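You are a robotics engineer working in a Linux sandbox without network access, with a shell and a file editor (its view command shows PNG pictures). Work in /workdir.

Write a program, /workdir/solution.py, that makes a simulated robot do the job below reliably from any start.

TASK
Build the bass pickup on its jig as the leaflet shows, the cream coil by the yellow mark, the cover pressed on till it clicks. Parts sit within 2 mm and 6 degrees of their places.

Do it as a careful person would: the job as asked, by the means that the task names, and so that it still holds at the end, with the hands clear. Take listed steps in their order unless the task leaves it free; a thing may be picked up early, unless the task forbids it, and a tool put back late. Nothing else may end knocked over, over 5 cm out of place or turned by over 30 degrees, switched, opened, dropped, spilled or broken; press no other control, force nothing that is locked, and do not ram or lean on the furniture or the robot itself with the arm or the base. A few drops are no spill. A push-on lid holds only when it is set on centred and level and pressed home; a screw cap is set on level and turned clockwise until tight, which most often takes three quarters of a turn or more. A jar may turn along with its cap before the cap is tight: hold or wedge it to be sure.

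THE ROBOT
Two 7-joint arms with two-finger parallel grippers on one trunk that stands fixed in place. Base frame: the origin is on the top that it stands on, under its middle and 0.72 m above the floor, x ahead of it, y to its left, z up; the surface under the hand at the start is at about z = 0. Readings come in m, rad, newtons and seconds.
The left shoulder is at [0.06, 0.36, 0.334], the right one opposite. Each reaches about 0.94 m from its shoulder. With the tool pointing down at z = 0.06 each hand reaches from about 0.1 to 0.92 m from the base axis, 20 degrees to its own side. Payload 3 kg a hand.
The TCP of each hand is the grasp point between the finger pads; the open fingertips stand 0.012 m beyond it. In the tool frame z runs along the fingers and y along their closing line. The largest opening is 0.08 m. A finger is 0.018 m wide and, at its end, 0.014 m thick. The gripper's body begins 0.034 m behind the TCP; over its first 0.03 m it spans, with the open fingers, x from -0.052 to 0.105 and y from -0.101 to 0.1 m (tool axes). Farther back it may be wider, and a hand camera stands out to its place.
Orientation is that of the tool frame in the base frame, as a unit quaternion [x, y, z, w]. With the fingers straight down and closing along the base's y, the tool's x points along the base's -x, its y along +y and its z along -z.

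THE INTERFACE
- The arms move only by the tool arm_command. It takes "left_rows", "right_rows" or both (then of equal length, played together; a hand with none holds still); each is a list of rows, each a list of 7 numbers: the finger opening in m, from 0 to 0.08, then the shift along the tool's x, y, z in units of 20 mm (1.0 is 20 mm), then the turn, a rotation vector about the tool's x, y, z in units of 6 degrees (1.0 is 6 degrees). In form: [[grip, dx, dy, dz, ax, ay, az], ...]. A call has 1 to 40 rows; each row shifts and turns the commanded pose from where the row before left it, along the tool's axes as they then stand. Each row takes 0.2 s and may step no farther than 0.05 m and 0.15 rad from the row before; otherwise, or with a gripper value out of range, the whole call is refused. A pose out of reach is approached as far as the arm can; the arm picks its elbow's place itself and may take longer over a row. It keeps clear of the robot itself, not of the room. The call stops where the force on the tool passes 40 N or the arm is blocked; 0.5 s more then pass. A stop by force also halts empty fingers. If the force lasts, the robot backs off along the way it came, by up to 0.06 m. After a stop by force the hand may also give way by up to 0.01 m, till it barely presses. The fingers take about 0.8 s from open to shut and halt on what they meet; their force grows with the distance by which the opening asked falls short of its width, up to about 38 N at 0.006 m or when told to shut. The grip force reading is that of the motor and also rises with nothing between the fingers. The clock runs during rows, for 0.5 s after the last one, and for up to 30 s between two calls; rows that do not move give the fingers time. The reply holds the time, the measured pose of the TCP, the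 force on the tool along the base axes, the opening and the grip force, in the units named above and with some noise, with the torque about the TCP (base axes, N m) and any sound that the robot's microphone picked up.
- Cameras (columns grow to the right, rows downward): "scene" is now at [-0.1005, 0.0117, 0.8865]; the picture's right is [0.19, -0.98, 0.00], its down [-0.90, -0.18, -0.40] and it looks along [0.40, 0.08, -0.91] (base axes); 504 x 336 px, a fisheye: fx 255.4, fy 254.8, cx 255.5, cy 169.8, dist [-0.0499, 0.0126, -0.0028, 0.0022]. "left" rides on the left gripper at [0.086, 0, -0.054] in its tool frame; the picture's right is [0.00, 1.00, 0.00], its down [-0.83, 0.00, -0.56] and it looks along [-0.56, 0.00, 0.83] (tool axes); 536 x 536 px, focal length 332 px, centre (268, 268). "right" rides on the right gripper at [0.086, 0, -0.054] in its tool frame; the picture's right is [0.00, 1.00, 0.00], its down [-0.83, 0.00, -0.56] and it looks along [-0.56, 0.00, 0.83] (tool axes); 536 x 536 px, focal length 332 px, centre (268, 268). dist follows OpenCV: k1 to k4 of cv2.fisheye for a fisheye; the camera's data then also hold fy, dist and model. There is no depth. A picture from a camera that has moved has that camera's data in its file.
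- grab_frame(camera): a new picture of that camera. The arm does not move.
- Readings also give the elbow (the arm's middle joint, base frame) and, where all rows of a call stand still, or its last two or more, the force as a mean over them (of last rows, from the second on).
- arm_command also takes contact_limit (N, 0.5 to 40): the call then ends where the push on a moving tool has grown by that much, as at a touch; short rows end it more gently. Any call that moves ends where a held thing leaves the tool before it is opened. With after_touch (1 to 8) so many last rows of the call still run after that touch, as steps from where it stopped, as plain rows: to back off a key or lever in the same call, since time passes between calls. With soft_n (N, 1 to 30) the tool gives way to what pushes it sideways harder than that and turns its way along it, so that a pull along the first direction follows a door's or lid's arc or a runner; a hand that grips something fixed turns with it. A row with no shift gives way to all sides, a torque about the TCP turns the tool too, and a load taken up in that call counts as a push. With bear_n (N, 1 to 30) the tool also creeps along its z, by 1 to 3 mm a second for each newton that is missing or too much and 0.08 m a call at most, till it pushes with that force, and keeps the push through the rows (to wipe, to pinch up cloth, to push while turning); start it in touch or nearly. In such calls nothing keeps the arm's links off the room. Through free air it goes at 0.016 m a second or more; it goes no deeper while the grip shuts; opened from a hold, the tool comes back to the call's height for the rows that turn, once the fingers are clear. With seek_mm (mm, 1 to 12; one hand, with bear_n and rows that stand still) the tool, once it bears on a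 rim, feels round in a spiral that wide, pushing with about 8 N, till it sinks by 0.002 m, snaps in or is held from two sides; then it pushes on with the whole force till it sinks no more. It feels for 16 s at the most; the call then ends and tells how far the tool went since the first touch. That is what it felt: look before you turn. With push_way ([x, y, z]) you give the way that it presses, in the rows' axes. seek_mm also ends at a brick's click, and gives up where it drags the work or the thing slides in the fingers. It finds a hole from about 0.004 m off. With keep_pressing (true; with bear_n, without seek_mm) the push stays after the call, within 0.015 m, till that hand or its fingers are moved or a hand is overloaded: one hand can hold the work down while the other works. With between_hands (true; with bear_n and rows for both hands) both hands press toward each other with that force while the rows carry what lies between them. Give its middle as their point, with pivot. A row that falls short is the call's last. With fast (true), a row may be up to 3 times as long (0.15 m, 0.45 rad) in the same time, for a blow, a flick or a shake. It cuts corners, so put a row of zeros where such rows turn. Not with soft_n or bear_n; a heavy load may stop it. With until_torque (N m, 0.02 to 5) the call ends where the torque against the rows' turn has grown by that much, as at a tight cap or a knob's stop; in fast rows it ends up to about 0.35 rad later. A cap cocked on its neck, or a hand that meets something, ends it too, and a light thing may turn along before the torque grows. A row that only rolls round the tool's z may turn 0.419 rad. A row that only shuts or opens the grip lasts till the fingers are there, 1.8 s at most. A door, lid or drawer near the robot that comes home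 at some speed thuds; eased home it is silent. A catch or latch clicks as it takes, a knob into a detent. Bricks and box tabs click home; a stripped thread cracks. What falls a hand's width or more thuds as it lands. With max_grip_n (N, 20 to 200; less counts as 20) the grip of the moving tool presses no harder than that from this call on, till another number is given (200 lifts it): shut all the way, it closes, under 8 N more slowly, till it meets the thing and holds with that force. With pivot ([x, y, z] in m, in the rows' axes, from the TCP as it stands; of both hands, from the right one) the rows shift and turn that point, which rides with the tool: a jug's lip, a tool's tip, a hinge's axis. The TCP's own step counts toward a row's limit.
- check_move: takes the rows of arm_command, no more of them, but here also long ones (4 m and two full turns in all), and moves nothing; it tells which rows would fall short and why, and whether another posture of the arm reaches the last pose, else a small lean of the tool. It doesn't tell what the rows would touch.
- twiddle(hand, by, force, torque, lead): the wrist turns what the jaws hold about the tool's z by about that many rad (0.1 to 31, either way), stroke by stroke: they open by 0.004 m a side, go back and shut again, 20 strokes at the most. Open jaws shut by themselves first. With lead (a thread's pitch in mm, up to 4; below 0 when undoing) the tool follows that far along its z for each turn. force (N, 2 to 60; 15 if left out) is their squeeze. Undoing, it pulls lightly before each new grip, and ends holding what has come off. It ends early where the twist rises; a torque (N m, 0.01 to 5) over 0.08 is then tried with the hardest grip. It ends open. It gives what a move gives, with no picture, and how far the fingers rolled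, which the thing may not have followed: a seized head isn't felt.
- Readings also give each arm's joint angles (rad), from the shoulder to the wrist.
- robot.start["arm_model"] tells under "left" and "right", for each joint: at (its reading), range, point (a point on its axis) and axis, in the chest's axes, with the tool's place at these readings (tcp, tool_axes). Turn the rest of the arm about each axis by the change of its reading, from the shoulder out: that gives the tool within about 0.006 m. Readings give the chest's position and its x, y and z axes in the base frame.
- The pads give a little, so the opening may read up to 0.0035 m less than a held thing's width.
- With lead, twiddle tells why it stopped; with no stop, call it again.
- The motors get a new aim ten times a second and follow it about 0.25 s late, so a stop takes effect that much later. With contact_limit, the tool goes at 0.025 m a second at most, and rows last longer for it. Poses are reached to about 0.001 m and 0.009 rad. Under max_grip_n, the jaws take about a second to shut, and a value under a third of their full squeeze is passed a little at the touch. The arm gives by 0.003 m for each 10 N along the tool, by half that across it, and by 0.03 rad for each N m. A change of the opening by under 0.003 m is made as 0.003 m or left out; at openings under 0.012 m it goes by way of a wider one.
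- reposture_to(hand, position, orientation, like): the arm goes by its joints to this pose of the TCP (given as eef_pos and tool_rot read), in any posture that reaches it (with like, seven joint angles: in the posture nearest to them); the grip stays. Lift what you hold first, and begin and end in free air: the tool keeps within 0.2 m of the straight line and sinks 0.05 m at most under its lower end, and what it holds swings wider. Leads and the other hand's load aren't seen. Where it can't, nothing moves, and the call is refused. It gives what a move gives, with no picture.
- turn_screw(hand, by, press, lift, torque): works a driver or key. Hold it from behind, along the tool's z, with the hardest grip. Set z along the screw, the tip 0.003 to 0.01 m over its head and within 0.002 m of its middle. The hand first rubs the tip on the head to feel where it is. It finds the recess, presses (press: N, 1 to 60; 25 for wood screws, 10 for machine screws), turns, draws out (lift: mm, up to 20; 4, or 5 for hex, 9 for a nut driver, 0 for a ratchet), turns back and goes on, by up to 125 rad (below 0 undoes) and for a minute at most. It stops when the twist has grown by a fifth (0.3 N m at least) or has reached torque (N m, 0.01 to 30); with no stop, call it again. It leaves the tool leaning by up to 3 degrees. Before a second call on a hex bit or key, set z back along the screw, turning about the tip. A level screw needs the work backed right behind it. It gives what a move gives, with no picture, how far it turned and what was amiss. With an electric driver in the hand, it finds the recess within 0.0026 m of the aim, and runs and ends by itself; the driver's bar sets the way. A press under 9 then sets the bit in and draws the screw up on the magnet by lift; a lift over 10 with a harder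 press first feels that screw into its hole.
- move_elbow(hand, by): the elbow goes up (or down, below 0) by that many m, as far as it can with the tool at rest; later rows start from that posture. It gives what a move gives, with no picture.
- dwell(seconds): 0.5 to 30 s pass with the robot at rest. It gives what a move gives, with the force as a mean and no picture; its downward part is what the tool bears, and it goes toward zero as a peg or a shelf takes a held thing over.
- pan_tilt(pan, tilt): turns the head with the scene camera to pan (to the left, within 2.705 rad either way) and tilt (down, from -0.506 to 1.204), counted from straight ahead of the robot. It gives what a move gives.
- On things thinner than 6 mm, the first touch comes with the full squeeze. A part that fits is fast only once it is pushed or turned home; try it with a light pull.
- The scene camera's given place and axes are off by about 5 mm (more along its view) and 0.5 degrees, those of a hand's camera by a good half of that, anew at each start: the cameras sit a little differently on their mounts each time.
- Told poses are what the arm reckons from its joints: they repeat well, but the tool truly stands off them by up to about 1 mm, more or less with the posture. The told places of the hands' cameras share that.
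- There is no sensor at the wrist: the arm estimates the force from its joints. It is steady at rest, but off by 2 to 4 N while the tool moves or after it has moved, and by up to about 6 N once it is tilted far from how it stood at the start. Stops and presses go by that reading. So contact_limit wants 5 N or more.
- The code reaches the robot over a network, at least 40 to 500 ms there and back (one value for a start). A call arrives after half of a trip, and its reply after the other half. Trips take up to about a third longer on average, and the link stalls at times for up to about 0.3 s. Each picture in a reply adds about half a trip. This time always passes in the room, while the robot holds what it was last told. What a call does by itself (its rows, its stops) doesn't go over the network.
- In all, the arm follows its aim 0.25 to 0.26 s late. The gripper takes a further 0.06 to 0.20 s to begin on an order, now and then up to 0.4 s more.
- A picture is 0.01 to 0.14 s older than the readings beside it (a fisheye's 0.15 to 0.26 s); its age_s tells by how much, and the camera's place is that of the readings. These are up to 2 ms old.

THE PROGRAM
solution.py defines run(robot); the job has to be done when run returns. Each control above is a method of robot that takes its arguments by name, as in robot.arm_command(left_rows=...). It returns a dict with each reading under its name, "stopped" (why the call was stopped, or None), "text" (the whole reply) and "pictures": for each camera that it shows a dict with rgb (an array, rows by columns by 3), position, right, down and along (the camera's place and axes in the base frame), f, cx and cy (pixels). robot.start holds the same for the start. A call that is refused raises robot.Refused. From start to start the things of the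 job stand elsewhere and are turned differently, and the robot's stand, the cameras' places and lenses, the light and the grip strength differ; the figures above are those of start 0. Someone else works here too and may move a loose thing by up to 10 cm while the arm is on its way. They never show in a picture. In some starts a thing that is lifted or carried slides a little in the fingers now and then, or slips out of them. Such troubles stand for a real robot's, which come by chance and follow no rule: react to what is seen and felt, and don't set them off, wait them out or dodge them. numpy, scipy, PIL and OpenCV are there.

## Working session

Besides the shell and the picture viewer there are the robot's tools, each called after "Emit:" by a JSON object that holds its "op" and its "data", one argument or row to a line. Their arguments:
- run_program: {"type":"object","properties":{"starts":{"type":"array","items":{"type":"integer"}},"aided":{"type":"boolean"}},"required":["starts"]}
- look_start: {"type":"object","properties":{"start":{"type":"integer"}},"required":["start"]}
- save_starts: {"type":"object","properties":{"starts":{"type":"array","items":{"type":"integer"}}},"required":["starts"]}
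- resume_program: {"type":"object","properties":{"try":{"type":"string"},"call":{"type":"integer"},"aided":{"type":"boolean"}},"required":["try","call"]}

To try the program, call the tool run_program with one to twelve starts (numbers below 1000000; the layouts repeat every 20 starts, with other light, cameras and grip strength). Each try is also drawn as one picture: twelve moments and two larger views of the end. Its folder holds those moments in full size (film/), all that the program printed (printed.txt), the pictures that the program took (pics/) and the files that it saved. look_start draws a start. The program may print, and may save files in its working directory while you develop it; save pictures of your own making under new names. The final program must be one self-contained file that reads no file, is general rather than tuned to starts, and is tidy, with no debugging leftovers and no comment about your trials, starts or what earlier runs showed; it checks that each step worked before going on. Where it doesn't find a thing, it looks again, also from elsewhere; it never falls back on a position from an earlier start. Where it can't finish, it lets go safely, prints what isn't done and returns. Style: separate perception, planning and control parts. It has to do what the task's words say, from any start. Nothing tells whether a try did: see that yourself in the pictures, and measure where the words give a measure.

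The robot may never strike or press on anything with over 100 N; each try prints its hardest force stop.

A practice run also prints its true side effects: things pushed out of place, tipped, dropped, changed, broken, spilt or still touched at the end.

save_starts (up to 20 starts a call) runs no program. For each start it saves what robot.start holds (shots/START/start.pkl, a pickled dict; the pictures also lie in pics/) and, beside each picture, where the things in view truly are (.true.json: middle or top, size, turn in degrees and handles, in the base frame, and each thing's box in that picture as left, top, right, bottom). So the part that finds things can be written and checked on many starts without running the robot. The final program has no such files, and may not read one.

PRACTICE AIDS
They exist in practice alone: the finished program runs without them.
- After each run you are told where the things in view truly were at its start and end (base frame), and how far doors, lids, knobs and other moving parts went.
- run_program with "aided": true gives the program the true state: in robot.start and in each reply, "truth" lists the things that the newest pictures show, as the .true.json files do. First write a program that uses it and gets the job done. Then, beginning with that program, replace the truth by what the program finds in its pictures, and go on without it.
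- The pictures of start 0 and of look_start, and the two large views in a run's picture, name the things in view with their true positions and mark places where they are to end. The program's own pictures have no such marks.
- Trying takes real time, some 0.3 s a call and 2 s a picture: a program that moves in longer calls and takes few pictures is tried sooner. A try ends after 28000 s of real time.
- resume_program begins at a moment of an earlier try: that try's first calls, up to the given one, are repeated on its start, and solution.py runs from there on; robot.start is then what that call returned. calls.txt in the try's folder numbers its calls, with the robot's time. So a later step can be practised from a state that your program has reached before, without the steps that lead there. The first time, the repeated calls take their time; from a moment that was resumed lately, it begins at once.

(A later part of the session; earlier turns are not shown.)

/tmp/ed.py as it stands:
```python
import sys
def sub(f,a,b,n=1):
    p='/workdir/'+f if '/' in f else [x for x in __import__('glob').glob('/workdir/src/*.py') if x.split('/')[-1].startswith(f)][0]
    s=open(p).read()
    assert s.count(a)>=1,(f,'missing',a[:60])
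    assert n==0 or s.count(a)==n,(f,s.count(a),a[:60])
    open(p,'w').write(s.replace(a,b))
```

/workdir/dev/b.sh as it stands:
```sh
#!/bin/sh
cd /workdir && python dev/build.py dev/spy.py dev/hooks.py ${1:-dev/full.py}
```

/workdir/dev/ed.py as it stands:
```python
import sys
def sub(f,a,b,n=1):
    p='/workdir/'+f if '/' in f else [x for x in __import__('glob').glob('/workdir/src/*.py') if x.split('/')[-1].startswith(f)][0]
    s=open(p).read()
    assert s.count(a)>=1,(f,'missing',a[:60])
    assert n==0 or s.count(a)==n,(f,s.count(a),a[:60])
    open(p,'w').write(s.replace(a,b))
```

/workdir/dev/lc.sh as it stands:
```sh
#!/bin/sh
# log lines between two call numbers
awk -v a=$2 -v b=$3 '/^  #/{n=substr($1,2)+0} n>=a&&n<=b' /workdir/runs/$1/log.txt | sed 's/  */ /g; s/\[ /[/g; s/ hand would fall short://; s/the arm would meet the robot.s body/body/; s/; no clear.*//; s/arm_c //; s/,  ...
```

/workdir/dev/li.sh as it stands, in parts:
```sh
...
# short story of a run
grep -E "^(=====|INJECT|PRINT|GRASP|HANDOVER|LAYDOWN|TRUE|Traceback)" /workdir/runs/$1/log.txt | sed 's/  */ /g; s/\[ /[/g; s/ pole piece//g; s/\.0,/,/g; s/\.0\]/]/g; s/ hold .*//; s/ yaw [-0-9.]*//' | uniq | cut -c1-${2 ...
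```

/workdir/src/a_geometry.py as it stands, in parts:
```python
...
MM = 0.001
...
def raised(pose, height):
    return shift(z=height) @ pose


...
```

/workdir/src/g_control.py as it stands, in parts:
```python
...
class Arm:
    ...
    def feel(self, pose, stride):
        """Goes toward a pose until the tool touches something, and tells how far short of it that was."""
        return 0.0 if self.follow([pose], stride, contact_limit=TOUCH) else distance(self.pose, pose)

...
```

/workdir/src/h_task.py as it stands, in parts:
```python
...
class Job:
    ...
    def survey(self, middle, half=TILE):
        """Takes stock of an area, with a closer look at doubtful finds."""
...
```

```bash
cd /workdir && sh dev/lc.sh 030_start34 138 158 420; grep -n "40 N" runs/030_start34/calls.txt | head -3 | cut -c1-900; cat src/g_control.py; cat dev/spy.py
```

```text
INHAND 0.86 0.81 [0. -0.22 -0.06 0.02 -0.07 0.06] slid [1.43 -0.04 -1.15 0.06 -0.77 -0.01] 
JIGCHECK True 0.69 [-0.19 0.13 0.28] 
 #139 r t=236.8 [290.5 70.2 77.5] F [-1.8 -3.9 -1.9] gap 11.2 36.1 q [0.49 0.38 0.53 2.41 -0.46 0.44 -0.17]
 #140 r t=241.7 [290.2 70.1 36. ] F [-1.9 -1.6 1.7] gap 11.2 36.0 {'cl': 8.0} q [0.58 0.49 0.42 2.38 -0.57 0.36 -0.08]
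 #141 r t=242.6 [290.2 70.2 36.9] F [-2.4 -1.3 -0.8] gap 11.2 35.9 q [0.57 0.49 0.42 2.38 -0.57 0.36 -0.08]
 #142 r t=243.9 [290.3 70.2 36.9] F [-2.04 -1.56 -0.5] gap 14.0 0.2 q [0.57 0.49 0.42 2.38 -0.57 0.36 -0.09]
 #143 r t=249.3 [290.3 70.1 45.4] F [-2.1 -1.0 0.7] gap 14.0 0.0 q [0.56 0.46 0.44 2.39 -0.55 0.38 -0.11]
 #144 r t=250.6 [290.5 70. 94.5] F [-0.4 -2.1 -0.7] gap 14.0 0.0 q [0.46 0.33 0.57 2.42 -0.4 0.47 -0.22]
 #146 r t=252.1 [290. 90.8 101.2] F [-0.74 -1.12 -1.26] gap 79.9 0.2 q [0.48 0.36 0.58 2.36 -0.4 0.51 -0.2]
 #150 r t=256.6 [307.5 80.2 101.2] F [-3.12 -1.34 0.55] gap 79.9 0.0 q [0.65 0.31 0.38 2.38 -0.25 0.48 0.72]
JIGCHECK True 0.7 [0.46 -0.11 -0.09] 
SEAT ferrite bar (np.float64(0.51) array([0.26 -0.2  -1.  -0.58 1.27 0.17])) [-0.31 0.6 0.52] 
 #153 r t=260.4 [307.4 80.2 101. ] F [-3.21 -1.35 0.34] gap 0.0 28.0 q [0.65 0.31 0.38 2.38 -0.25 0.48 0.72]
 #155 r t=263.4 [289.6 50.5 74.4] F [1.0 -3.2 -1.6] gap 0.0 28.4 q [0.48 0.35 0.51 2.47 -0.46 0.4 -0.19]
 #156 r t=267.8 [290.1 50.1 40.7] F [0.2 -1.3 -1.2] gap 0.0 0.0 {'cl': 8.0} q [0.56 0.44 0.41 2.44 -0.56 0.34 -0.11] stopped in row 19 (right hand): the force on the tool passed its limit at 40 N (the readin stops so far: 1 the hardest at 40 N
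 #157 r t=269.3 [290.4 50.5 94.8] F [0.1 -2.1 -1.1] gap 0.0 0.1 q [0.44 0.29 0.57 2.48 -0.38 0.44 -0.24] stops so far: 1 the hardest at 40 N
# ======================================================================== control: one arm

WIDE_OPEN = 0.08
TOUCH = 8.0


class Slipped(Setback):
    """A thing has left the fingers."""

    def __init__(self, thing):
        super().__init__(f"the {thing.part.name} slipped out of the fingers")
        self.thing = thing


class Arm:
    """Moves one arm and keeps track of its readings, of the pose that it was last told and of what it holds."""

    def __init__(self, robot, side):
        self.robot, self.side = robot, side
        self.kinematics = Kinematics(robot.start, side)
        self.opening, self.held, self.parked, self.pose = WIDE_OPEN, None, False, None
        self._read(robot.start)
        self.aim = self.pose
        self.camera = Camera(robot.start["pictures"][side], self.pose)

    def _read(self, reply):
        self.text, before = reply.get("text") or "", self.pose
        self.pose = shift(*reply[f"{self.side}_eef_pos"])
        self.pose[:3, :3] = Rotation.from_quat(reply[f"{self.side}_tool_rot"]).as_matrix()
        self.gap, self.joints = reply[f"{self.side}_finger_gap"], reply[f"{self.side}_joint angles"]
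        self.force = np.array(reply.get(f"{self.side}_mean force", reply[f"{self.side}_contact_force"]))
        arrived = not reply.get("stopped") and "out of reach" not in self.text
        if not arrived:
            self.aim = self.pose
        if self.held and (self.gap < 3 * MM or "left the tool" in self.text):
            behind = shift(*np.clip((before - self.pose)[:3, 3] / 2, -0.05, 0.05))
            lost, self.held = Thing(self.held.part, behind @ self.pose @ self.held.pose), None
            raise Slipped(lost)
        return arrived

    def _rows(self, poses, stride, swing):
        rows, start = [], self.aim
        for pose in poses:
            way = step_of(inverse(start) @ pose)
            count = int(np.ceil(max(distance(start, pose) / stride, angle(start, pose) / swing, 1e-6)))
            for i in range(count):
                step = step_of(inverse(nudge(way * i / count)) @ nudge(way * (i + 1) / count))
                rows.append([float(self.opening), *(step[:3] / 0.02).tolist(), *(np.degrees(step[3:]) / 6).tolist()])
            start = pose
        return rows

    def follow(self, poses, stride=0.04, **limits):
        """Goes through the poses on straight lines and tells whether it got to the end."""
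        rows = self._rows(poses, stride, 8)
        self.aim = poses[-1]
        return all(self._read(self.robot.arm_command(**{f"{self.side}_rows": rows[first:first + 40]}, **limits))
                   for first in range(0, len(rows), 40))

    def can_follow(self, poses):
        rows = self._rows(poses[::-1][::len(poses) // 40 + 1][::-1], 1.0, 180)
        return "every row is in reach" in self.robot.check_move(**{f"{self.side}_rows": rows})["text"]

    def move(self, *poses, stride=0.04):
        if not self.follow(poses, stride):
            raise Setback(f"the {self.side} arm was stopped on its way")

    def feel(self, pose, stride):
        """Goes toward a pose until the tool touches something, and tells how far short of it that was."""
        return 0.0 if self.follow([pose], stride, contact_limit=TOUCH) else distance(self.pose, pose)

    def grip(self, opening):
        self.opening, self.held = opening, None
        self.follow([self.aim] * 3)

    def let_go(self, opening, sway=0.0):
        """Opens and eases off upward. Fingers that rub on something leave it behind if they sway along it as they rise."""
        self.grip(opening)
        swings = [1, -1, 1, -1, 1, -1, 1, -0.5, 0.25, 0]
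        self.move(*(raised(self.aim, i * MM) @ shift(sway * swing) for i, swing in enumerate(swings)), stride=0.004)

    def reposture(self, pose, posture=None):
        """Goes a long way through free air, into a known posture."""
        posture = self.kinematics.posture(pose) if posture is None else posture
        reply = self.robot.reposture_to(hand=self.side, position=pose[:3, 3].tolist(), like=posture.tolist(),
                                        orientation=Rotation.from_matrix(pose[:3, :3]).as_quat().tolist())
        self.aim = pose
        if not self._read(reply):
            raise Setback(f"the {self.side} arm was stopped on its way")

    def look(self):
        """Takes a view with the arm at rest. Further moves count from where it has come to rest."""
        self._read(self.robot.dwell(seconds=0.5))
        self.aim = self.pose
        picture = self.robot.grab_frame(camera=self.side)["pictures"][self.side]
        return View(picture, self.camera, self.pose[:3, 3], self.gap)


import pickle as _pk, time as _tm, traceback as _tb
_LOG=[]
def log(*a):
    with np.printoptions(suppress=True,linewidth=200,precision=4): _LOG.append(' '.join(str(x) for x in a))
def fmt(T): s=step_of(T);return np.r_[s[:3]*1000,np.degrees(s[3:])].round(2)
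class Spy:
    """dev only: logs calls, saves pictures"""
    def __init__(s,robot):
        s._r=robot;s.start=robot.start;s.Refused=robot.Refused;s.n=0;s.truth=robot.start.get('truth');s.last=robot.start
    def __getattr__(s,name):
        f=getattr(s._r,name)
        def g(**k):
            s.n+=1
            try: r=f(**k)
            except s._r.Refused as e:
                log(f'  #{s.n}',name,'REFUSED',str(e)[:200]);raise
            if r.get('truth') is not None: s.truth=r['truth']
            if name=='grab_frame':
                c=k['camera'];d=dict(r['pictures'][c]);d['rgb']=cv2.imencode('.png',d['rgb'])[1]
                _pk.dump(dict(side=c,picture=d,pos=s.last.get(c+'_eef_pos'),gap=s.last.get(c+'_finger_gap'),truth=r.get('truth'),camera=(CAMS[c].mount,CAMS[c].correction,CAMS[c].grey) if c in CAMS else None),open(f'v{s.n:04d}.pkl','wb'))
                log(f'  #{s.n} PIC',c)
            elif name=='check_move': log(f'  #{s.n} check',r['text'][:150])
            else:
                s.last=r
                side=k.get('hand') or ('left' if 'left_rows' in k else 'right' if 'right_rows' in k else None)
                extra=[l for l in r['text'].splitlines() if l and not l.startswith(('left_','right_','time_s','chest','head pan','left joints','right joints','stopped'))]
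                if side: log(f'  #{s.n}',name[:5],side[0],f"t={r['time_s']:.1f}",(np.array(r[side+'_eef_pos'])*1000).round(1),'F',r.get(side+'_mean force',r[side+'_contact_force']),'gap',round(r[side+'_finger_gap']*1000,1),r[side+'_finger_force'],{a:b for a,b in k.items() if a not in('left_rows','right_rows','hand','position','orientation','like')} or '','q',np.round(r[side+'_joint angles'],2).tolist(),(r['stopped'] or '')[:90],' | '.join(extra)[:300])
                elif extra: log(f'  #{s.n}',name,' | '.join(extra)[:300])
            return r
        return g
CAMS={}
_arm_init=Arm.__init__
def _init(self,robot,side): _arm_init(self,robot,side);CAMS[side]=self.camera
Arm.__init__=_init
def spied(fn):
    def run(robot):
        global SPY
        _LOG.clear();CAMS.clear();t=_tm.process_time()
        SPY=Spy(robot)
        try: fn(SPY)
        except Exception: print(_tb.format_exc()[-900:]);log(_tb.format_exc())
        finally:
            log('cpu',_tm.process_time()-t,'calls',SPY.n)
            open('log.txt','w').write('\n'.join(_LOG)+'\n')
    return run
```

```bash
cd /workdir && grep -l "passed its limit" runs/*/log.txt runs/*/printed.txt; grep -h "passed its limit" runs/*/log.txt runs/*/printed.txt| cut -c1-330 | head -12; echo; for s in 20 21 22 25 26 27 29 36 37 38; do grep -m1 "gap 0.0 .*contact_limit" runs/030_start$s/log.txt | sed 's/ q \[[^]]*\]//' | cut -c1-170; done
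```

```text
runs/019_start16/log.txt
runs/030_start34/log.txt
runs/004_start0/printed.txt
  #136 repos r t=639.2 [ 318.7 -135.3  134.6] F [-20.4, -9.1, 11.2] gap 79.9 0.0  q [2.6, 0.54, -1.76, 2.78, 0.92, 0.82, -0.67] stopped (right hand): the force on the tool passed its limit at 60 N (the readings are fro hardest press of base, trunk or arm so far: 61 N | stops so far: 5, the hardest at 60 N e [0.0, 0.0, 0.0, 0.0, 
  #156 arm_c r t=267.8 [290.1  50.1  40.7] F [0.2, -1.3, -1.2] gap 0.0 0.0 {'contact_limit': 8.0} q [0.56, 0.44, 0.41, 2.44, -0.56, 0.34, -0.11] stopped in row 19 (right hand): the force on the tool passed its limit at 40 N (the readin stops so far: 1, the hardest at 40 N e [0.0, 0.0, 0.0, 0.0, 0.0, 0.0]
bear [  0.6  -0.3 -67.4] [ 0.16  0.32 -0.32] [-1.6, -1.2, -1.4] 0.0003 stopped in row 2 (left hand): the force on the tool passed its limit at 40 N (the readings are from after the stop); the commanded pose is now the measured one 62.1 [-0.6  0.4  0.1]
stopped in row 2 (left hand): the force on the tool passed its limit at 40 N (the readings are from after the stop); the commanded pose is now the measured one

  #157 arm_c r t=248.1 [290.7  50.3  40. ] F [0.1, -0.1, 1.3] gap 0.0 23.6 {'contact_limit': 8.0} stopped in row 20 (right hand): the force on the tool changed by as much
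  #165 arm_c r t=290.7 [290.8 -49.7  40.3] F [0.7, 0.1, 3.3] gap 0.0 22.3 {'contact_limit': 8.0} stopped in row 20 (right hand): the force on the tool changed by as much 
  #157 arm_c r t=262.6 [291.6  90.6  40.6] F [0.4, -0.3, -0.8] gap 0.0 17.5 {'contact_limit': 8.0} stopped in row 20 (right hand): the force on the tool changed by as muc
  #157 arm_c r t=260.2 [291.2  90.2  40.3] F [-2.1, 1.3, 1.6] gap 0.0 23.4 {'contact_limit': 8.0} stopped in row 19 (right hand): the force on the tool changed by as much
  #155 arm_c r t=311.8 [291.1  50.3  40.4] F [0.4, -2.7, 6.8] gap 0.0 22.9 {'contact_limit': 8.0}   e [0.4, 0.4, 3.2, 0.2, 0.0, 0.1]
  #157 arm_c r t=267.0 [290.1  49.7  40.1] F [0.2, 0.8, -0.9] gap 0.0 29.6 {'contact_limit': 8.0} stopped in row 20 (right hand): the force on the tool changed by as much
  #129 arm_c r t=216.7 [291.4  69.4  34.3] F [-1.8, 0.1, 0.3] gap 0.0 27.1 {'contact_limit': 8.0} stopped in row 20 (right hand): the force on the tool changed by as much
  #157 arm_c r t=260.9 [241.5   0.4  40.5] F [-2.3, -0.7, 3.2] gap 0.0 21.4 {'contact_limit': 8.0} stopped in row 20 (right hand): the force on the tool changed by as muc
  #173 arm_c r t=263.9 [290.8  40.5  40.2] F [0.7, -0.4, 2.9] gap 0.0 27.8 {'contact_limit': 8.0} stopped in row 20 (right hand): the force on the tool changed by as much
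  #156 arm_c r t=278.9 [290.5  -9.7  40.3] F [0.5, -0.6, 2.4] gap 0.0 25.6 {'contact_limit': 8.0} stopped in row 20 (right hand): the force on the tool changed by as much
```

```bash
cd /workdir/dev && python - <<'E'
from ed import sub
sub('h','self.arm.feel(raised(top, -3 * MM), stride=0.002)','self.arm.feel(raised(top, -3 * MM), stride=MM)')
sub('h','''            self.survey(self.bench.jig.place + [0, 0.24 * side])''','''            with contextlib.suppress(Setback):
                self.survey(self.bench.jig.place + [0, 0.24 * side])''')
E
cat hooks.py | head -120; cat full.py; sh b.sh; cd .. ; python -c "import solution"
```

```text
import builtins as _b
def print(*a): _b.print(f'#{SPY.n}',*a);log('PRINT',*a)
def _truth_near(part,pose):
    T=[t for t in (SPY.truth or []) if part.name in t['name']]
    if not T: return ''
    c=carry(pose,[0,0,0 if part in POLES else part.height/2]) if part is not JIG else carry(pose,[0,0,.0265])
    t=min(T,key=lambda t:np.linalg.norm(c-t['centre']))
    return f"err {((c-t['centre'])*1000).round(1)} yaw {wrap(yaw_of(pose)-t['yaw'],180) if part not in POLES else 0:.1f} tilt {tilt_of(pose):.1f}/{t['tilt']}"
def _d(t): return t and f"{t.part.name} {(t.pose[:3,3]*1000).round(1)} s{t.score:.2f} {_truth_near(t.part,t.pose)}"
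def _wrap(owner,name,before=None,after=None):
    f=owner[name] if isinstance(owner,dict) else getattr(owner,name)
    def g(*a,**k):
        if before: before(*a,**k)
        r=f(*a,**k)
        if after: after(r,*a,**k)
        return r
    if isinstance(owner,dict): owner[name]=g
    else: setattr(owner,name,g)
_G=globals();_last={}
_wrap(_G,'match',after=lambda r,*a:_last.update(prev=_last.get('m'),m=r))
_wrap(Job,'fit',before=lambda s,st:log('=====',st.part.name,st.seat[:3,3]*1000))
_wrap(Job,'take',before=lambda s,g:log('GRASP',s.arm.side,_d(g.thing),g.onward,'cost',round(g.cost,1),'open',round(g.opening*1000,1),'pitch',g.pitch,'hold',(g.hold[:3,3]*1000).round(),'head',round(heading_of(g.tool()))))
_wrap(Job,'measure_jig',after=lambda r,s:log('JIG',s.arm.side,_d(s.bench.jig),fmt(s.arm.camera.correction)))
_wrap(Job,'survey',before=lambda s,*a:log('SURVEY',a))
_wrap(Job,'hand_over',before=lambda s,*a:log('HANDOVER'))
_wrap(Job,'lay_down',before=lambda s,*a:log('LAYDOWN'))
_wrap(Job,'jig_in_place',before=lambda s,v:_last.update(j=s.bench.jig.pose),after=lambda r,s,v:log('JIGCHECK',r,round(_last['m'].score,2),fmt(inverse(_last['j'])@_last['m'].pose)[[0,1,5]],_truth_near(JIG,s.bench.jig.pose)))
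_wrap(Bench,'take_stock',after=lambda r,s,*a:log('STOCK',*[f"{t.part.name[:6]}{(t.pose[:3,3]*1000).round().astype(int).tolist()}t{tilt_of(t.pose):.0f}s{t.score:.2f}" for t in s.loose]))
_wrap(_G,'second_look',after=lambda r,v,t:log('SECOND',bool(r),round(agreement(v[-1:],t.part.edges,_last['m'].pose),2),fmt(inverse(t.pose)@_last['m'].pose),_truth_near(t.part,_last['m'].pose)))
_wrap(_G,'in_hand',after=lambda r,v,t:log('INHAND',round(_last['prev'].score,2),round(_last['m'].score,2),fmt(inverse(t.pose)@r.pose),'slid',fmt(inverse(v.tool@t.pose)@_last['m'].pose),_truth_near(t.part,v.tool@r.pose)))
_wrap(_G,'on_seat',after=lambda r,v,p,seat:log('SEAT',p.name,r and (round(r.score,2),fmt(inverse(seat)@r.pose)),tint_at(v,carry(seat,p.spots)).round(2),_truth_near(p,seat)))
def _e(r,s,reply):
    if hasattr(s,'aim') and _LOG and _LOG[-1].startswith(f'  #{SPY.n} '): _LOG[-1]+=' e '+str(np.r_[(s.pose[:3,3]-s.aim[:3,3])*1000,fmt(inverse(s.aim)@s.pose)[3:]].round(1).tolist())
_wrap(Arm,'_read',after=_e)
def _save_state(s,step):
    b=s.bench
    st=dict(call=SPY.n,k=len(b.done),loose=[(t.part.name,t.pose,t.score) for t in b.loose],jig=b.jig.pose,backdrop=b.backdrop,arm=s.arm.side,last_seen={p.name:v for p,v in b.last_seen.items()},
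      arms={a.side:dict(kin=a.kinematics.__dict__,cam=a.camera.__dict__,own={k:v for k,v in a.__dict__.items() if k not in('robot','kinematics','camera')},jig=s.jig_seen_by.get(a)) for a in (s.left,s.right)})
    _pk.dump(st,open(f'state{len(b.done)}.pkl','wb'))
_wrap(Job,'fit',before=_save_state)
run=spied(run)
```

Emit:
{"op": "run_program", "data": {
  "starts": [43,44,48,50,51,52,53,55,59,40,57,58]
}}

```text
start 43: the program ran to its end; ended at 790 s after 498 calls; force stops 0; side effects: none; picture: runs/032_start43/film.png
truly, at the start (base frame, m): pickup base plate middle [0.265, 0.275, 0.02], turned -90.0 degrees; ferrite bar middle [0.265, 0.16, 0.019], turned -90.0 degrees; cream coil middle [0.397, 0.218, 0.013], turned -22.0 degrees; red coil middle [0.377, 0.118, 0.015], turned -9.0 degrees; pickup cover middle [0.278, -0.345, 0.019], turned 1.0 degrees; boom microphone middle [0.48, -0.22, 0.287], turned 90.0 degrees; pedal leaflet middle [0.604, -0.07, 0.133], turned -90.0 degrees; pickup jig middle [0.29, -0.03, 0.027], turned -90.0 degrees; coil board middle [0.305, 0.22, 0.008], turned -90.0 degrees; pole board middle [0.276, -0.263, 0.008], turned -89.0 degrees; pickup leaflet middle [0.604, 0.355, 0.133], turned -90.0 degrees
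truly, at the end (base frame, m): cream coil middle [0.278, -0.03, 0.035], turned -90.0 degrees; silver pole piece middle [0.278, -0.021, 0.033], turned 42.0 degrees; silver pole piece middle [0.278, -0.04, 0.033], turned -118.0 degrees; silver pole piece middle [0.278, -0.059, 0.033], turned -9.0 degrees; silver pole piece middle [0.278, -0.002, 0.033], turned -89.0 degrees; red coil middle [0.302, -0.03, 0.035], turned -90.0 degrees; gold pole piece middle [0.302, -0.02, 0.033], turned -157.0 degrees; gold pole piece middle [0.303, -0.001, 0.033], turned 26.0 degrees; gold pole piece middle [0.302, -0.058, 0.033], turned -87.0 degrees; gold pole piece middle [0.302, -0.039, 0.033], turned -87.0 degrees; pickup cover middle [0.291, -0.03, 0.032], turned 90.0 degrees; pickup jig middle [0.29, -0.03, 0.027], turned -90.0 degrees; pole board middle [0.276, -0.263, 0.008], turned -89.0 degrees; boom microphone middle [0.48, -0.22, 0.287], turned 90.0 degrees; coil board middle [0.305, 0.22, 0.008], turned -90.0 degrees; pedal leaflet middle [0.604, -0.07, 0.133], turned -90.0 degrees
#498 The pickup is built.

start 44: the program ran to its end; ended at 684 s after 503 calls; force stops 0; side effects: none; picture: runs/032_start44/film.png
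truly, at the start (base frame, m): pickup base plate middle [0.265, 0.375, 0.02], turned -90.0 degrees; ferrite bar middle [0.265, 0.26, 0.019], turned -90.0 degrees; cream coil middle [0.394, 0.326, 0.014], turned -17.0 degrees; red coil middle [0.371, 0.177, 0.007], turned 4.0 degrees; pickup cover middle [0.257, -0.248, 0.019], turned -23.0 degrees; boom microphone middle [0.48, -0.12, 0.287], turned 90.0 degrees; pedal leaflet middle [0.604, 0.03, 0.133], turned -90.0 degrees; pickup leaflet middle [0.597, 0.46, 0.133], turned -91.0 degrees; coil board middle [0.305, 0.32, 0.008], turned -90.0 degrees; pickup jig middle [0.29, 0.07, 0.027], turned -90.0 degrees; pole board middle [0.27, -0.165, 0.008], turned -90.0 degrees
truly, at the end (base frame, m): cream coil middle [0.277, 0.069, 0.035], turned -90.0 degrees; silver pole piece middle [0.278, 0.097, 0.033], turned -9.0 degrees; silver pole piece middle [0.278, 0.078, 0.033], turned 117.0 degrees; silver pole piece middle [0.278, 0.04, 0.033], turned -133.0 degrees; silver pole piece middle [0.278, 0.06, 0.033], turned -63.0 degrees; red coil middle [0.303, 0.07, 0.035], turned 90.0 degrees; gold pole piece middle [0.303, 0.041, 0.033], turned -104.0 degrees; gold pole piece middle [0.303, 0.06, 0.033], turned -135.0 degrees; gold pole piece middle [0.302, 0.079, 0.033], turned 140.0 degrees; gold pole piece middle [0.303, 0.098, 0.033], turned -90.0 degrees; pickup cover middle [0.291, 0.07, 0.032], turned -90.0 degrees; pickup jig middle [0.29, 0.07, 0.027], turned -90.0 degrees; pole board middle [0.27, -0.165, 0.008], turned -90.0 degrees; boom microphone middle [0.48, -0.12, 0.287], turned 90.0 degrees; coil board middle [0.305, 0.32, 0.008], turned -90.0 degrees; pedal leaflet middle [0.604, 0.03, 0.133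], turned -90.0 degrees
#503 The pickup is built.

start 48: the program ran to its end; ended at 794 s after 566 calls; force stops 0; side effects: none; picture: runs/032_start48/film.png
truly, at the start (base frame, m): pickup base plate middle [0.267, 0.377, 0.02], turned -90.0 degrees; ferrite bar middle [0.266, 0.262, 0.019], turned -90.0 degrees; cream coil middle [0.395, 0.367, 0.014], turned 37.0 degrees; red coil middle [0.373, 0.196, 0.014], turned -123.0 degrees; pickup cover middle [0.27, -0.247, 0.019], turned 0.0 degrees; boom microphone middle [0.48, -0.12, 0.287], turned 90.0 degrees; pedal leaflet middle [0.604, 0.03, 0.133], turned -90.0 degrees; pickup jig middle [0.29, 0.07, 0.027], turned -90.0 degrees; coil board middle [0.306, 0.321, 0.008], turned -90.0 degrees; pickup leaflet middle [0.604, 0.455, 0.133], turned -90.0 degrees
truly, at the end (base frame, m): cream coil middle [0.277, 0.069, 0.035], turned 90.0 degrees; silver pole piece middle [0.278, 0.079, 0.033], turned 151.0 degrees; silver pole piece middle [0.278, 0.098, 0.033], turned -125.0 degrees; silver pole piece middle [0.278, 0.06, 0.033], turned -59.0 degrees; silver pole piece middle [0.278, 0.041, 0.033], turned 45.0 degrees; red coil middle [0.302, 0.07, 0.035], turned -90.0 degrees; gold pole piece middle [0.303, 0.061, 0.033], turned -33.0 degrees; gold pole piece middle [0.302, 0.041, 0.033], turned 29.0 degrees; gold pole piece middle [0.302, 0.098, 0.033], turned 125.0 degrees; gold pole piece middle [0.302, 0.08, 0.033], turned 119.0 degrees; pickup cover middle [0.29, 0.069, 0.032], turned -90.0 degrees; pickup jig middle [0.29, 0.07, 0.027], turned -90.0 degrees; pole board middle [0.27, -0.165, 0.008], turned -90.0 degrees; boom microphone middle [0.48, -0.12, 0.287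], turned 90.0 degrees; coil board middle [0.306, 0.321, 0.008], turned -90.0 degrees; pedal leaflet middle [0.604, 0.03, 0.133], turned -90.0 degrees
#191 Setback: the cream coil slipped out of the fingers.
#566 The pickup is built.

start 50: the program ran to its end; ended at 795 s after 516 calls; force stops 0; side effects: none; picture: runs/032_start50/film.png
truly, at the start (base frame, m): pickup base plate middle [0.26, 0.306, 0.02], turned -82.0 degrees; ferrite bar middle [0.277, 0.192, 0.019], turned -82.0 degrees; cream coil middle [0.398, 0.305, 0.013], turned -24.0 degrees; silver pole piece middle [0.355, -0.123, 0.011], turned -8.0 degrees; red coil middle [0.327, 0.161, 0.015], turned 86.0 degrees; pickup cover middle [0.27, -0.297, 0.019], turned 0.0 degrees; boom microphone middle [0.48, -0.17, 0.287], turned 90.0 degrees; pedal leaflet middle [0.604, -0.02, 0.133], turned -90.0 degrees; pickup jig middle [0.29, 0.02, 0.027], turned -90.0 degrees; coil board middle [0.308, 0.257, 0.008], turned -82.0 degrees; pickup leaflet middle [0.598, 0.409, 0.133], turned -91.0 degrees; pole board middle [0.27, -0.215, 0.008], turned -90.0 degrees
truly, at the end (base frame, m): cream coil middle [0.277, 0.019, 0.035], turned -90.0 degrees; silver pole piece middle [0.278, 0.048, 0.033], turned -7.0 degrees; silver pole piece middle [0.278, 0.029, 0.033], turned 80.0 degrees; silver pole piece middle [0.278, 0.01, 0.033], turned -90.0 degrees; silver pole piece middle [0.278, -0.009, 0.033], turned -97.0 degrees; red coil middle [0.302, 0.02, 0.035], turned 90.0 degrees; gold pole piece middle [0.302, 0.03, 0.033], turned 31.0 degrees; gold pole piece middle [0.302, -0.008, 0.033], turned -178.0 degrees; gold pole piece middle [0.302, 0.049, 0.033],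 turned -174.0 degrees; gold pole piece middle [0.302, 0.011, 0.033], turned -90.0 degrees; pickup cover middle [0.29, 0.02, 0.032], turned 90.0 degrees; pickup jig middle [0.29, 0.02, 0.027], turned -90.0 degrees; pole board middle [0.27, -0.215, 0.008], turned -90.0 degrees; coil board middle [0.308, 0.257, 0.008], turned -82.0 degrees; boom microphone middle [0.48, -0.17, 0.287], turned 90.0 degrees; pedal leaflet middle [0.604, -0.02, 0.133], turned -90.0 degrees
#516 The pickup is built.

start 51: the program ran to its end; ended at 743 s after 508 calls; force stops 1, the hardest at 40 N; side effects: none; picture: runs/032_start51/film.png
truly, at the start (base frame, m): pickup base plate middle [0.226, 0.292, 0.02], turned -83.0 degrees; ferrite bar middle [0.239, 0.178, 0.019], turned -83.0 degrees; cream coil middle [0.31, 0.305, 0.015], turned -83.0 degrees; silver pole piece middle [0.312, -0.235, 0.011], turned 12.0 degrees; red coil middle [0.346, 0.16, 0.015], turned -69.0 degrees; pickup cover middle [0.253, -0.314, 0.019], turned 41.0 degrees; boom microphone middle [0.43, -0.17, 0.287], turned 90.0 degrees; pedal leaflet middle [0.554, -0.02, 0.133], turned -90.0 degrees; pickup jig middle [0.24, 0.02, 0.027], turned -90.0 degrees; pole board middle [0.22, -0.215, 0.008], turned -90.0 degrees; coil board middle [0.272, 0.242, 0.008], turned -83.0 degrees
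truly, at the end (base frame, m): cream coil middle [0.228, 0.019, 0.035], turned -90.0 degrees; silver pole piece middle [0.228, 0.048, 0.033], turned 10.0 degrees; silver pole piece middle [0.228, 0.029, 0.033], turned 20.0 degrees; silver pole piece middle [0.228, 0.01, 0.033], turned -134.0 degrees; silver pole piece middle [0.228, -0.009, 0.033], turned 134.0 degrees; red coil middle [0.252, 0.019, 0.035], turned -90.0 degrees; gold pole piece middle [0.252, 0.048, 0.033], turned 156.0 degrees; gold pole piece middle [0.252, 0.029, 0.033], turned -8.0 degrees; gold pole piece middle [0.252, -0.009, 0.033], turned -90.0 degrees; gold pole piece middle [0.252, 0.01, 0.033], turned 171.0 degrees; pickup cover middle [0.241, 0.02, 0.032], turned 90.0 degrees; pickup jig middle [0.24, 0.02, 0.027], turned -90.0 degrees; pole board middle [0.22, -0.215, 0.008], turned -90.0 degrees; coil board middle [0.272, 0.242, 0.008], turned -83.0 degrees; boom microphone middle [0.43, -0.17, 0.287], turned 90.0 degrees; pedal leaflet middle [0.554, -0.02, 0.133], turned -90.0 degrees
#508 The pickup is built.

start 52: the program ran to its end; ended at 759 s after 477 calls; force stops 0; side effects: none; picture: runs/032_start52/film.png
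truly, at the start (base frame, m): pickup base plate middle [0.268, 0.265, 0.02], turned -92.0 degrees; ferrite bar middle [0.264, 0.15, 0.019], turned -92.0 degrees; cream coil middle [0.38, 0.245, 0.015], turned 40.0 degrees; silver pole piece middle [0.355, -0.265, 0.011], turned -75.0 degrees; red coil middle [0.372, 0.141, 0.015], turned 99.0 degrees; gold pole piece middle [0.324, -0.255, 0.019], turned 138.0 degrees; gold pole piece middle [0.291, -0.239, 0.019], turned -91.0 degrees; gold pole piece middle [0.291, -0.273, 0.019], turned -91.0 degrees; pickup cover middle [0.266, -0.37, 0.019], turned -45.0 degrees; boom microphone middle [0.48, -0.22, 0.287], turned 90.0 degrees; pedal leaflet middle [0.604, -0.07, 0.133], turned -90.0 degrees; pole board middle [0.268, -0.265, 0.008], turned -91.0 degrees; pickup jig middle [0.29, -0.03, 0.027], turned -90.0 degrees; coil board middle [0.306, 0.209, 0.008], turned -92.0 degrees; pickup leaflet middle [0.604, 0.355, 0.133], turned -90.0 degrees
truly, at the end (base frame, m): cream coil middle [0.278, -0.03, 0.035], turned 90.0 degrees; silver pole piece middle [0.278, -0.001, 0.033], turned -63.0 degrees; silver pole piece middle [0.279, -0.058, 0.033], turned -91.0 degrees; silver pole piece middle [0.278, -0.02, 0.033], turned -99.0 degrees; silver pole piece middle [0.278, -0.039, 0.033], turned -135.0 degrees; red coil middle [0.303, -0.03, 0.035], turned 90.0 degrees; gold pole piece middle [0.303, -0.039, 0.033], turned 153.0 degrees; gold pole piece middle [0.303, -0.02, 0.033], turned -27.0 degrees; gold pole piece middle [0.303, -0.058, 0.033], turned -91.0 degrees; gold pole piece middle [0.303, -0.002, 0.033], turned -90.0 degrees; pickup cover middle [0.29, -0.03, 0.032], turned -90.0 degrees; pickup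 jig middle [0.29, -0.03, 0.027], turned -90.0 degrees; pole board middle [0.268, -0.265, 0.008], turned -91.0 degrees; coil board middle [0.306, 0.209, 0.008], turned -92.0 degrees; boom microphone middle [0.48, -0.22, 0.287], turned 90.0 degrees; pedal leaflet middle [0.604, -0.07, 0.133], turned -90.0 degrees
#477 The pickup is built.

start 53: the program ran to its end; ended at 760 s after 575 calls; force stops 0; side effects: none; picture: runs/032_start53/film.png
truly, at the start (base frame, m): pickup base plate middle [0.265, 0.275, 0.02], turned -90.0 degrees; ferrite bar middle [0.265, 0.16, 0.019], turned -90.0 degrees; cream coil middle [0.325, 0.289, 0.015], turned 103.0 degrees; red coil middle [0.364, 0.098, 0.014], turned -42.0 degrees; pickup cover middle [0.27, -0.347, 0.019], turned 0.0 degrees; boom microphone middle [0.48, -0.22, 0.287], turned 90.0 degrees; pedal leaflet middle [0.604, -0.07, 0.133], turned -90.0 degrees; pickup jig middle [0.29, -0.03, 0.027], turned -90.0 degrees; pole board middle [0.27, -0.265, 0.008], turned -90.0 degrees; coil board middle [0.305, 0.22, 0.008], turned -90.0 degrees; pickup leaflet middle [0.604, 0.355, 0.133], turned -90.0 degrees
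truly, at the end (base frame, m): cream coil middle [0.278, -0.029, 0.035], turned 90.0 degrees; silver pole piece middle [0.278, -0.02, 0.033], turned -55.0 degrees; silver pole piece middle [0.278, -0.001, 0.033], turned 175.0 degrees; silver pole piece middle [0.278, -0.058, 0.033], turned 135.0 degrees; silver pole piece middle [0.278, -0.039, 0.033], turned 178.0 degrees; red coil middle [0.302, -0.029, 0.035], turned -90.0 degrees; gold pole piece middle [0.303, -0.058, 0.033], turned -5.0 degrees; gold pole piece middle [0.302, -0.02, 0.033], turned 21.0 degrees; gold pole piece middle [0.302, -0.001, 0.033], turned -135.0 degrees; gold pole piece middle [0.302, -0.039, 0.033], turned -90.0 degrees; pickup cover middle [0.29, -0.029, 0.032], turned 90.0 degrees; pickup jig middle [0.29, -0.03, 0.027], turned -90.0 degrees; pole board middle [0.27, -0.265, 0.008], turned -90.0 degrees; boom microphone middle [0.48, -0.22, 0.287], turned 90.0 degrees; coil board middle [0.305, 0.22, 0.008], turned -90.0 degrees; pedal leaflet middle [0.604, -0.07, 0.133], turned -90.0 degrees
#575 The pickup is built.

start 55: the program ran to its end; ended at 807 s after 496 calls; force stops 0; side effects: none; picture: runs/032_start55/film.png
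truly, at the start (base frame, m): pickup base plate middle [0.274, 0.263, 0.02], turned -90.0 degrees; ferrite bar middle [0.273, 0.148, 0.019], turned -90.0 degrees; cream coil middle [0.367, 0.224, 0.015], turned -78.0 degrees; silver pole piece middle [0.326, -0.231, 0.019], turned 159.0 degrees; silver pole piece middle [0.316, -0.259, 0.019], turned 120.0 degrees; red coil middle [0.401, 0.122, 0.014], turned 161.0 degrees; gold pole piece middle [0.34, -0.182, 0.011], turned -151.0 degrees; gold pole piece middle [0.293, -0.239, 0.019], turned -90.0 degrees; pickup cover middle [0.298, -0.348, 0.019], turned 174.0 degrees; boom microphone middle [0.48, -0.22, 0.287], turned 90.0 degrees; pedal leaflet middle [0.604, -0.07, 0.133], turned -90.0 degrees; pickup jig middle [0.29, -0.03, 0.027], turned -90.0 degrees; pole board middle [0.27, -0.265, 0.008], turned -90.0 degrees; coil board middle [0.313, 0.207, 0.008], turned -90.0 degrees
truly, at the end (base frame, m): cream coil middle [0.278, -0.03, 0.035], turned -90.0 degrees; silver pole piece middle [0.278, -0.002, 0.033], turned 63.0 degrees; silver pole piece middle [0.278, -0.04, 0.033], turned -171.0 degrees; silver pole piece middle [0.278, -0.021, 0.033], turned 118.0 degrees; silver pole piece middle [0.278, -0.059, 0.033], turned 82.0 degrees; red coil middle [0.302, -0.03, 0.035], turned 90.0 degrees; gold pole piece middle [0.302, -0.039, 0.033], turned 168.0 degrees; gold pole piece middle [0.302, -0.002, 0.033], turned -153.0 degrees; gold pole piece middle [0.302, -0.021, 0.033], turned -91.0 degrees; gold pole piece middle [0.302, -0.059, 0.033], turned -52.0 degrees; pickup cover middle [0.29, -0.03, 0.032], turned 90.0 degrees; pickup jig middle [0.29, -0.03, 0.027], turned -90.0 degrees;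 pole board middle [0.27, -0.265, 0.008], turned -90.0 degrees; coil board middle [0.313, 0.207, 0.008], turned -90.0 degrees; boom microphone middle [0.48, -0.22, 0.287], turned 90.0 degrees; pedal leaflet middle [0.604, -0.07, 0.133], turned -90.0 degrees
#496 The pickup is built.

start 59: the program ran to its end; ended at 688 s after 514 calls; force stops 0; side effects: none; picture: runs/032_start59/film.png
truly, at the start (base frame, m): pickup base plate middle [0.264, 0.361, 0.02], turned -93.0 degrees; ferrite bar middle [0.259, 0.246, 0.019], turned -93.0 degrees; cream coil middle [0.349, 0.36, 0.015], turned -93.0 degrees; red coil middle [0.392, 0.224, 0.012], turned -83.0 degrees; gold pole piece middle [0.363, -0.104, 0.011], turned 179.0 degrees; pickup cover middle [0.205, -0.237, 0.019], turned -28.0 degrees; boom microphone middle [0.48, -0.12, 0.287], turned 90.0 degrees; pedal leaflet middle [0.604, 0.03, 0.133], turned -90.0 degrees; pickup jig middle [0.29, 0.07, 0.027], turned -90.0 degrees; coil board middle [0.302, 0.304, 0.008], turned -93.0 degrees; pole board middle [0.27, -0.165, 0.008], turned -90.0 degrees; pickup leaflet middle [0.604, 0.455, 0.133], turned -90.0 degrees
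truly, at the end (base frame, m): cream coil middle [0.278, 0.069, 0.035], turned -90.0 degrees; silver pole piece middle [0.278, 0.06, 0.033], turned 171.0 degrees; silver pole piece middle [0.278, 0.079, 0.033], turned 153.0 degrees; silver pole piece middle [0.278, 0.041, 0.033], turned -153.0 degrees; silver pole piece middle [0.278, 0.098, 0.033], turned -24.0 degrees; red coil middle [0.302, 0.07, 0.035], turned -90.0 degrees; gold pole piece middle [0.302, 0.08, 0.033], turned 10.0 degrees; gold pole piece middle [0.302, 0.042, 0.033], turned 179.0 degrees; gold pole piece middle [0.302, 0.099, 0.033], turned 112.0 degrees; gold pole piece middle [0.302, 0.061, 0.033], turned 145.0 degrees; pickup cover middle [0.29, 0.07, 0.032], turned -90.0 degrees; pickup jig middle [0.29, 0.07, 0.027], turned -90.0 degrees; pole board middle [0.27, -0.165, 0.008], turned -90.0 degrees; coil board middle [0.302, 0.304, 0.008], turned -93.0 degrees; boom microphone middle [0.48, -0.12, 0.287], turned 90.0 degrees; pedal leaflet middle [0.604, 0.03, 0.133], turned -90.0 degrees
#514 The pickup is built.

start 40: the program ran to its end; ended at 929 s after 546 calls; force stops 0; side effects: none; picture: runs/032_start40/film.png
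truly, at the start (base frame, m): pickup base plate middle [0.268, 0.338, 0.02], turned -87.0 degrees; ferrite bar middle [0.273, 0.224, 0.019], turned -87.0 degrees; cream coil middle [0.364, 0.311, 0.015], turned -9.0 degrees; red coil middle [0.394, 0.196, 0.015], turned -106.0 degrees; pickup cover middle [0.306, -0.258, 0.019], turned 121.0 degrees; boom microphone middle [0.48, -0.12, 0.287], turned 90.0 degrees; pedal leaflet middle [0.604, 0.03, 0.133], turned -90.0 degrees; pickup jig middle [0.29, 0.07, 0.027], turned -90.0 degrees; coil board middle [0.311, 0.285, 0.008], turned -87.0 degrees; pickup leaflet middle [0.604, 0.455, 0.133], turned -90.0 degrees
truly, at the end (base frame, m): cream coil middle [0.277, 0.07, 0.035], turned -90.0 degrees; silver pole piece middle [0.277, 0.08, 0.033], turned 27.0 degrees; silver pole piece middle [0.277, 0.099, 0.033], turned -81.0 degrees; silver pole piece middle [0.278, 0.061, 0.033], turned 45.0 degrees; silver pole piece middle [0.277, 0.041, 0.033], turned 45.0 degrees; red coil middle [0.302, 0.07, 0.035], turned -90.0 degrees; gold pole piece middle [0.302, 0.079, 0.033], turned -177.0 degrees; gold pole piece middle [0.302, 0.098, 0.033], turned -53.0 degrees; gold pole piece middle [0.302, 0.06, 0.033], turned -90.0 degrees; gold pole piece middle [0.302, 0.041, 0.033], turned -169.0 degrees; pickup cover middle [0.29, 0.07, 0.032], turned 90.0 degrees; pickup jig middle [0.29, 0.07, 0.027], turned -90.0 degrees; coil board middle [0.311, 0.285, 0.008], turned -87.0 degrees; pole board middle [0.27, -0.165, 0.008], turned -90.0 degrees; boom microphone middle [0.48, -0.12, 0.287], turned 90.0 degrees; pedal leaflet middle [0.604, 0.03, 0.133], turned -90.0 degrees
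#338 Setback: the silver pole piece slipped out of the fingers.
#546 The pickup is built.

start 57: the program ran to its end; ended at 1081 s after 617 calls; force stops 0; side effects: none; picture: runs/032_start57/film.png
truly, at the start (base frame, m): pickup base plate middle [0.252, 0.302, 0.02], turned -75.0 degrees; ferrite bar middle [0.281, 0.19, 0.019], turned -75.0 degrees; cream coil middle [0.352, 0.307, 0.015], turned 12.0 degrees; red coil middle [0.396, 0.242, 0.015], turned 67.0 degrees; pickup cover middle [0.225, -0.304, 0.019], turned 120.0 degrees; boom microphone middle [0.48, -0.17, 0.287], turned 90.0 degrees; pedal leaflet middle [0.604, -0.02, 0.133], turned -90.0 degrees; pickup jig middle [0.29, 0.02, 0.027], turned -90.0 degrees; coil board middle [0.305, 0.259, 0.008], turned -75.0 degrees; pole board middle [0.27, -0.215, 0.008], turned -90.0 degrees; pickup leaflet middle [0.604, 0.405, 0.133], turned -90.0 degrees
truly, at the end (base frame, m): cream coil middle [0.277, 0.019, 0.035], turned 90.0 degrees; silver pole piece middle [0.278, 0.047, 0.033], turned 135.0 degrees; silver pole piece middle [0.277, -0.01, 0.033], turned 151.0 degrees; silver pole piece middle [0.278, 0.01, 0.033], turned -172.0 degrees; silver pole piece middle [0.278, 0.028, 0.033], turned 135.0 degrees; red coil middle [0.301, 0.02, 0.035], turned 90.0 degrees; gold pole piece middle [0.302, 0.029, 0.033], turned 81.0 degrees; gold pole piece middle [0.302, 0.048, 0.033], turned -153.0 degrees; gold pole piece middle [0.302, 0.01, 0.033], turned -90.0 degrees; gold pole piece middle [0.302, -0.009, 0.033], turned 64.0 degrees; pickup cover middle [0.29, 0.019, 0.032], turned 90.0 degrees; pickup jig middle [0.29, 0.02, 0.027], turned -90.0 degrees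; pole board middle [0.27, -0.215, 0.008], turned -90.0 degrees; coil board middle [0.305, 0.259, 0.008], turned -75.0 degrees; boom microphone middle [0.48, -0.17, 0.287], turned 90.0 degrees; pedal leaflet middle [0.604, -0.02, 0.133], turned -90.0 degrees
#181 Setback: the cream coil slipped out of the fingers.
#617 The pickup is built.

start 58: the program ran to its end; ended at 902 s after 559 calls; force stops 0; side effects: none; picture: runs/032_start58/film.png
truly, at the start (base frame, m): pickup base plate middle [0.26, 0.254, 0.02], turned -87.0 degrees; ferrite bar middle [0.266, 0.139, 0.019], turned -87.0 degrees; cream coil middle [0.395, 0.261, 0.013], turned 60.0 degrees; red coil middle [0.354, 0.168, 0.015], turned 11.0 degrees; gold pole piece middle [0.364, -0.285, 0.011], turned -18.0 degrees; pickup cover middle [0.27, -0.347, 0.019], turned 0.0 degrees; boom microphone middle [0.48, -0.22, 0.287], turned 90.0 degrees; pedal leaflet middle [0.604, -0.07, 0.133], turned -90.0 degrees; pickup jig middle [0.29, -0.03, 0.027], turned -90.0 degrees; pole board middle [0.27, -0.265, 0.008], turned -90.0 degrees; coil board middle [0.303, 0.201, 0.008], turned -87.0 degrees; pickup leaflet middle [0.604, 0.355, 0.133], turned -90.0 degrees
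truly, at the end (base frame, m): cream coil middle [0.278, -0.03, 0.035], turned 90.0 degrees; silver pole piece middle [0.278, -0.001, 0.033], turned -60.0 degrees; silver pole piece middle [0.278, -0.02, 0.033], turned 171.0 degrees; silver pole piece middle [0.279, -0.058, 0.033], turned 83.0 degrees; silver pole piece middle [0.278, -0.039, 0.033], turned 135.0 degrees; red coil middle [0.303, -0.03, 0.035], turned 90.0 degrees; gold pole piece middle [0.303, -0.002, 0.033], turned -10.0 degrees; gold pole piece middle [0.303, -0.021, 0.033], turned -17.0 degrees; gold pole piece middle [0.303, -0.059, 0.033], turned -91.0 degrees; gold pole piece middle [0.302, -0.04, 0.033], turned 6.0 degrees; pickup cover middle [0.29, -0.03, 0.032], turned 90.0 degrees; pickup jig middle [0.29, -0.03, 0.027], turned -90.0 degrees; pole board middle [0.27, -0.265, 0.008], turned -90.0 degrees; coil board middle [0.303, 0.201, 0.008], turned -87.0 degrees; boom microphone middle [0.48, -0.22, 0.287], turned 90.0 degrees; pedal leaflet middle [0.604, -0.07, 0.133], turned -90.0 degrees
#373 Setback: the silver pole piece is not where it was.
#559 The pickup is built.
```

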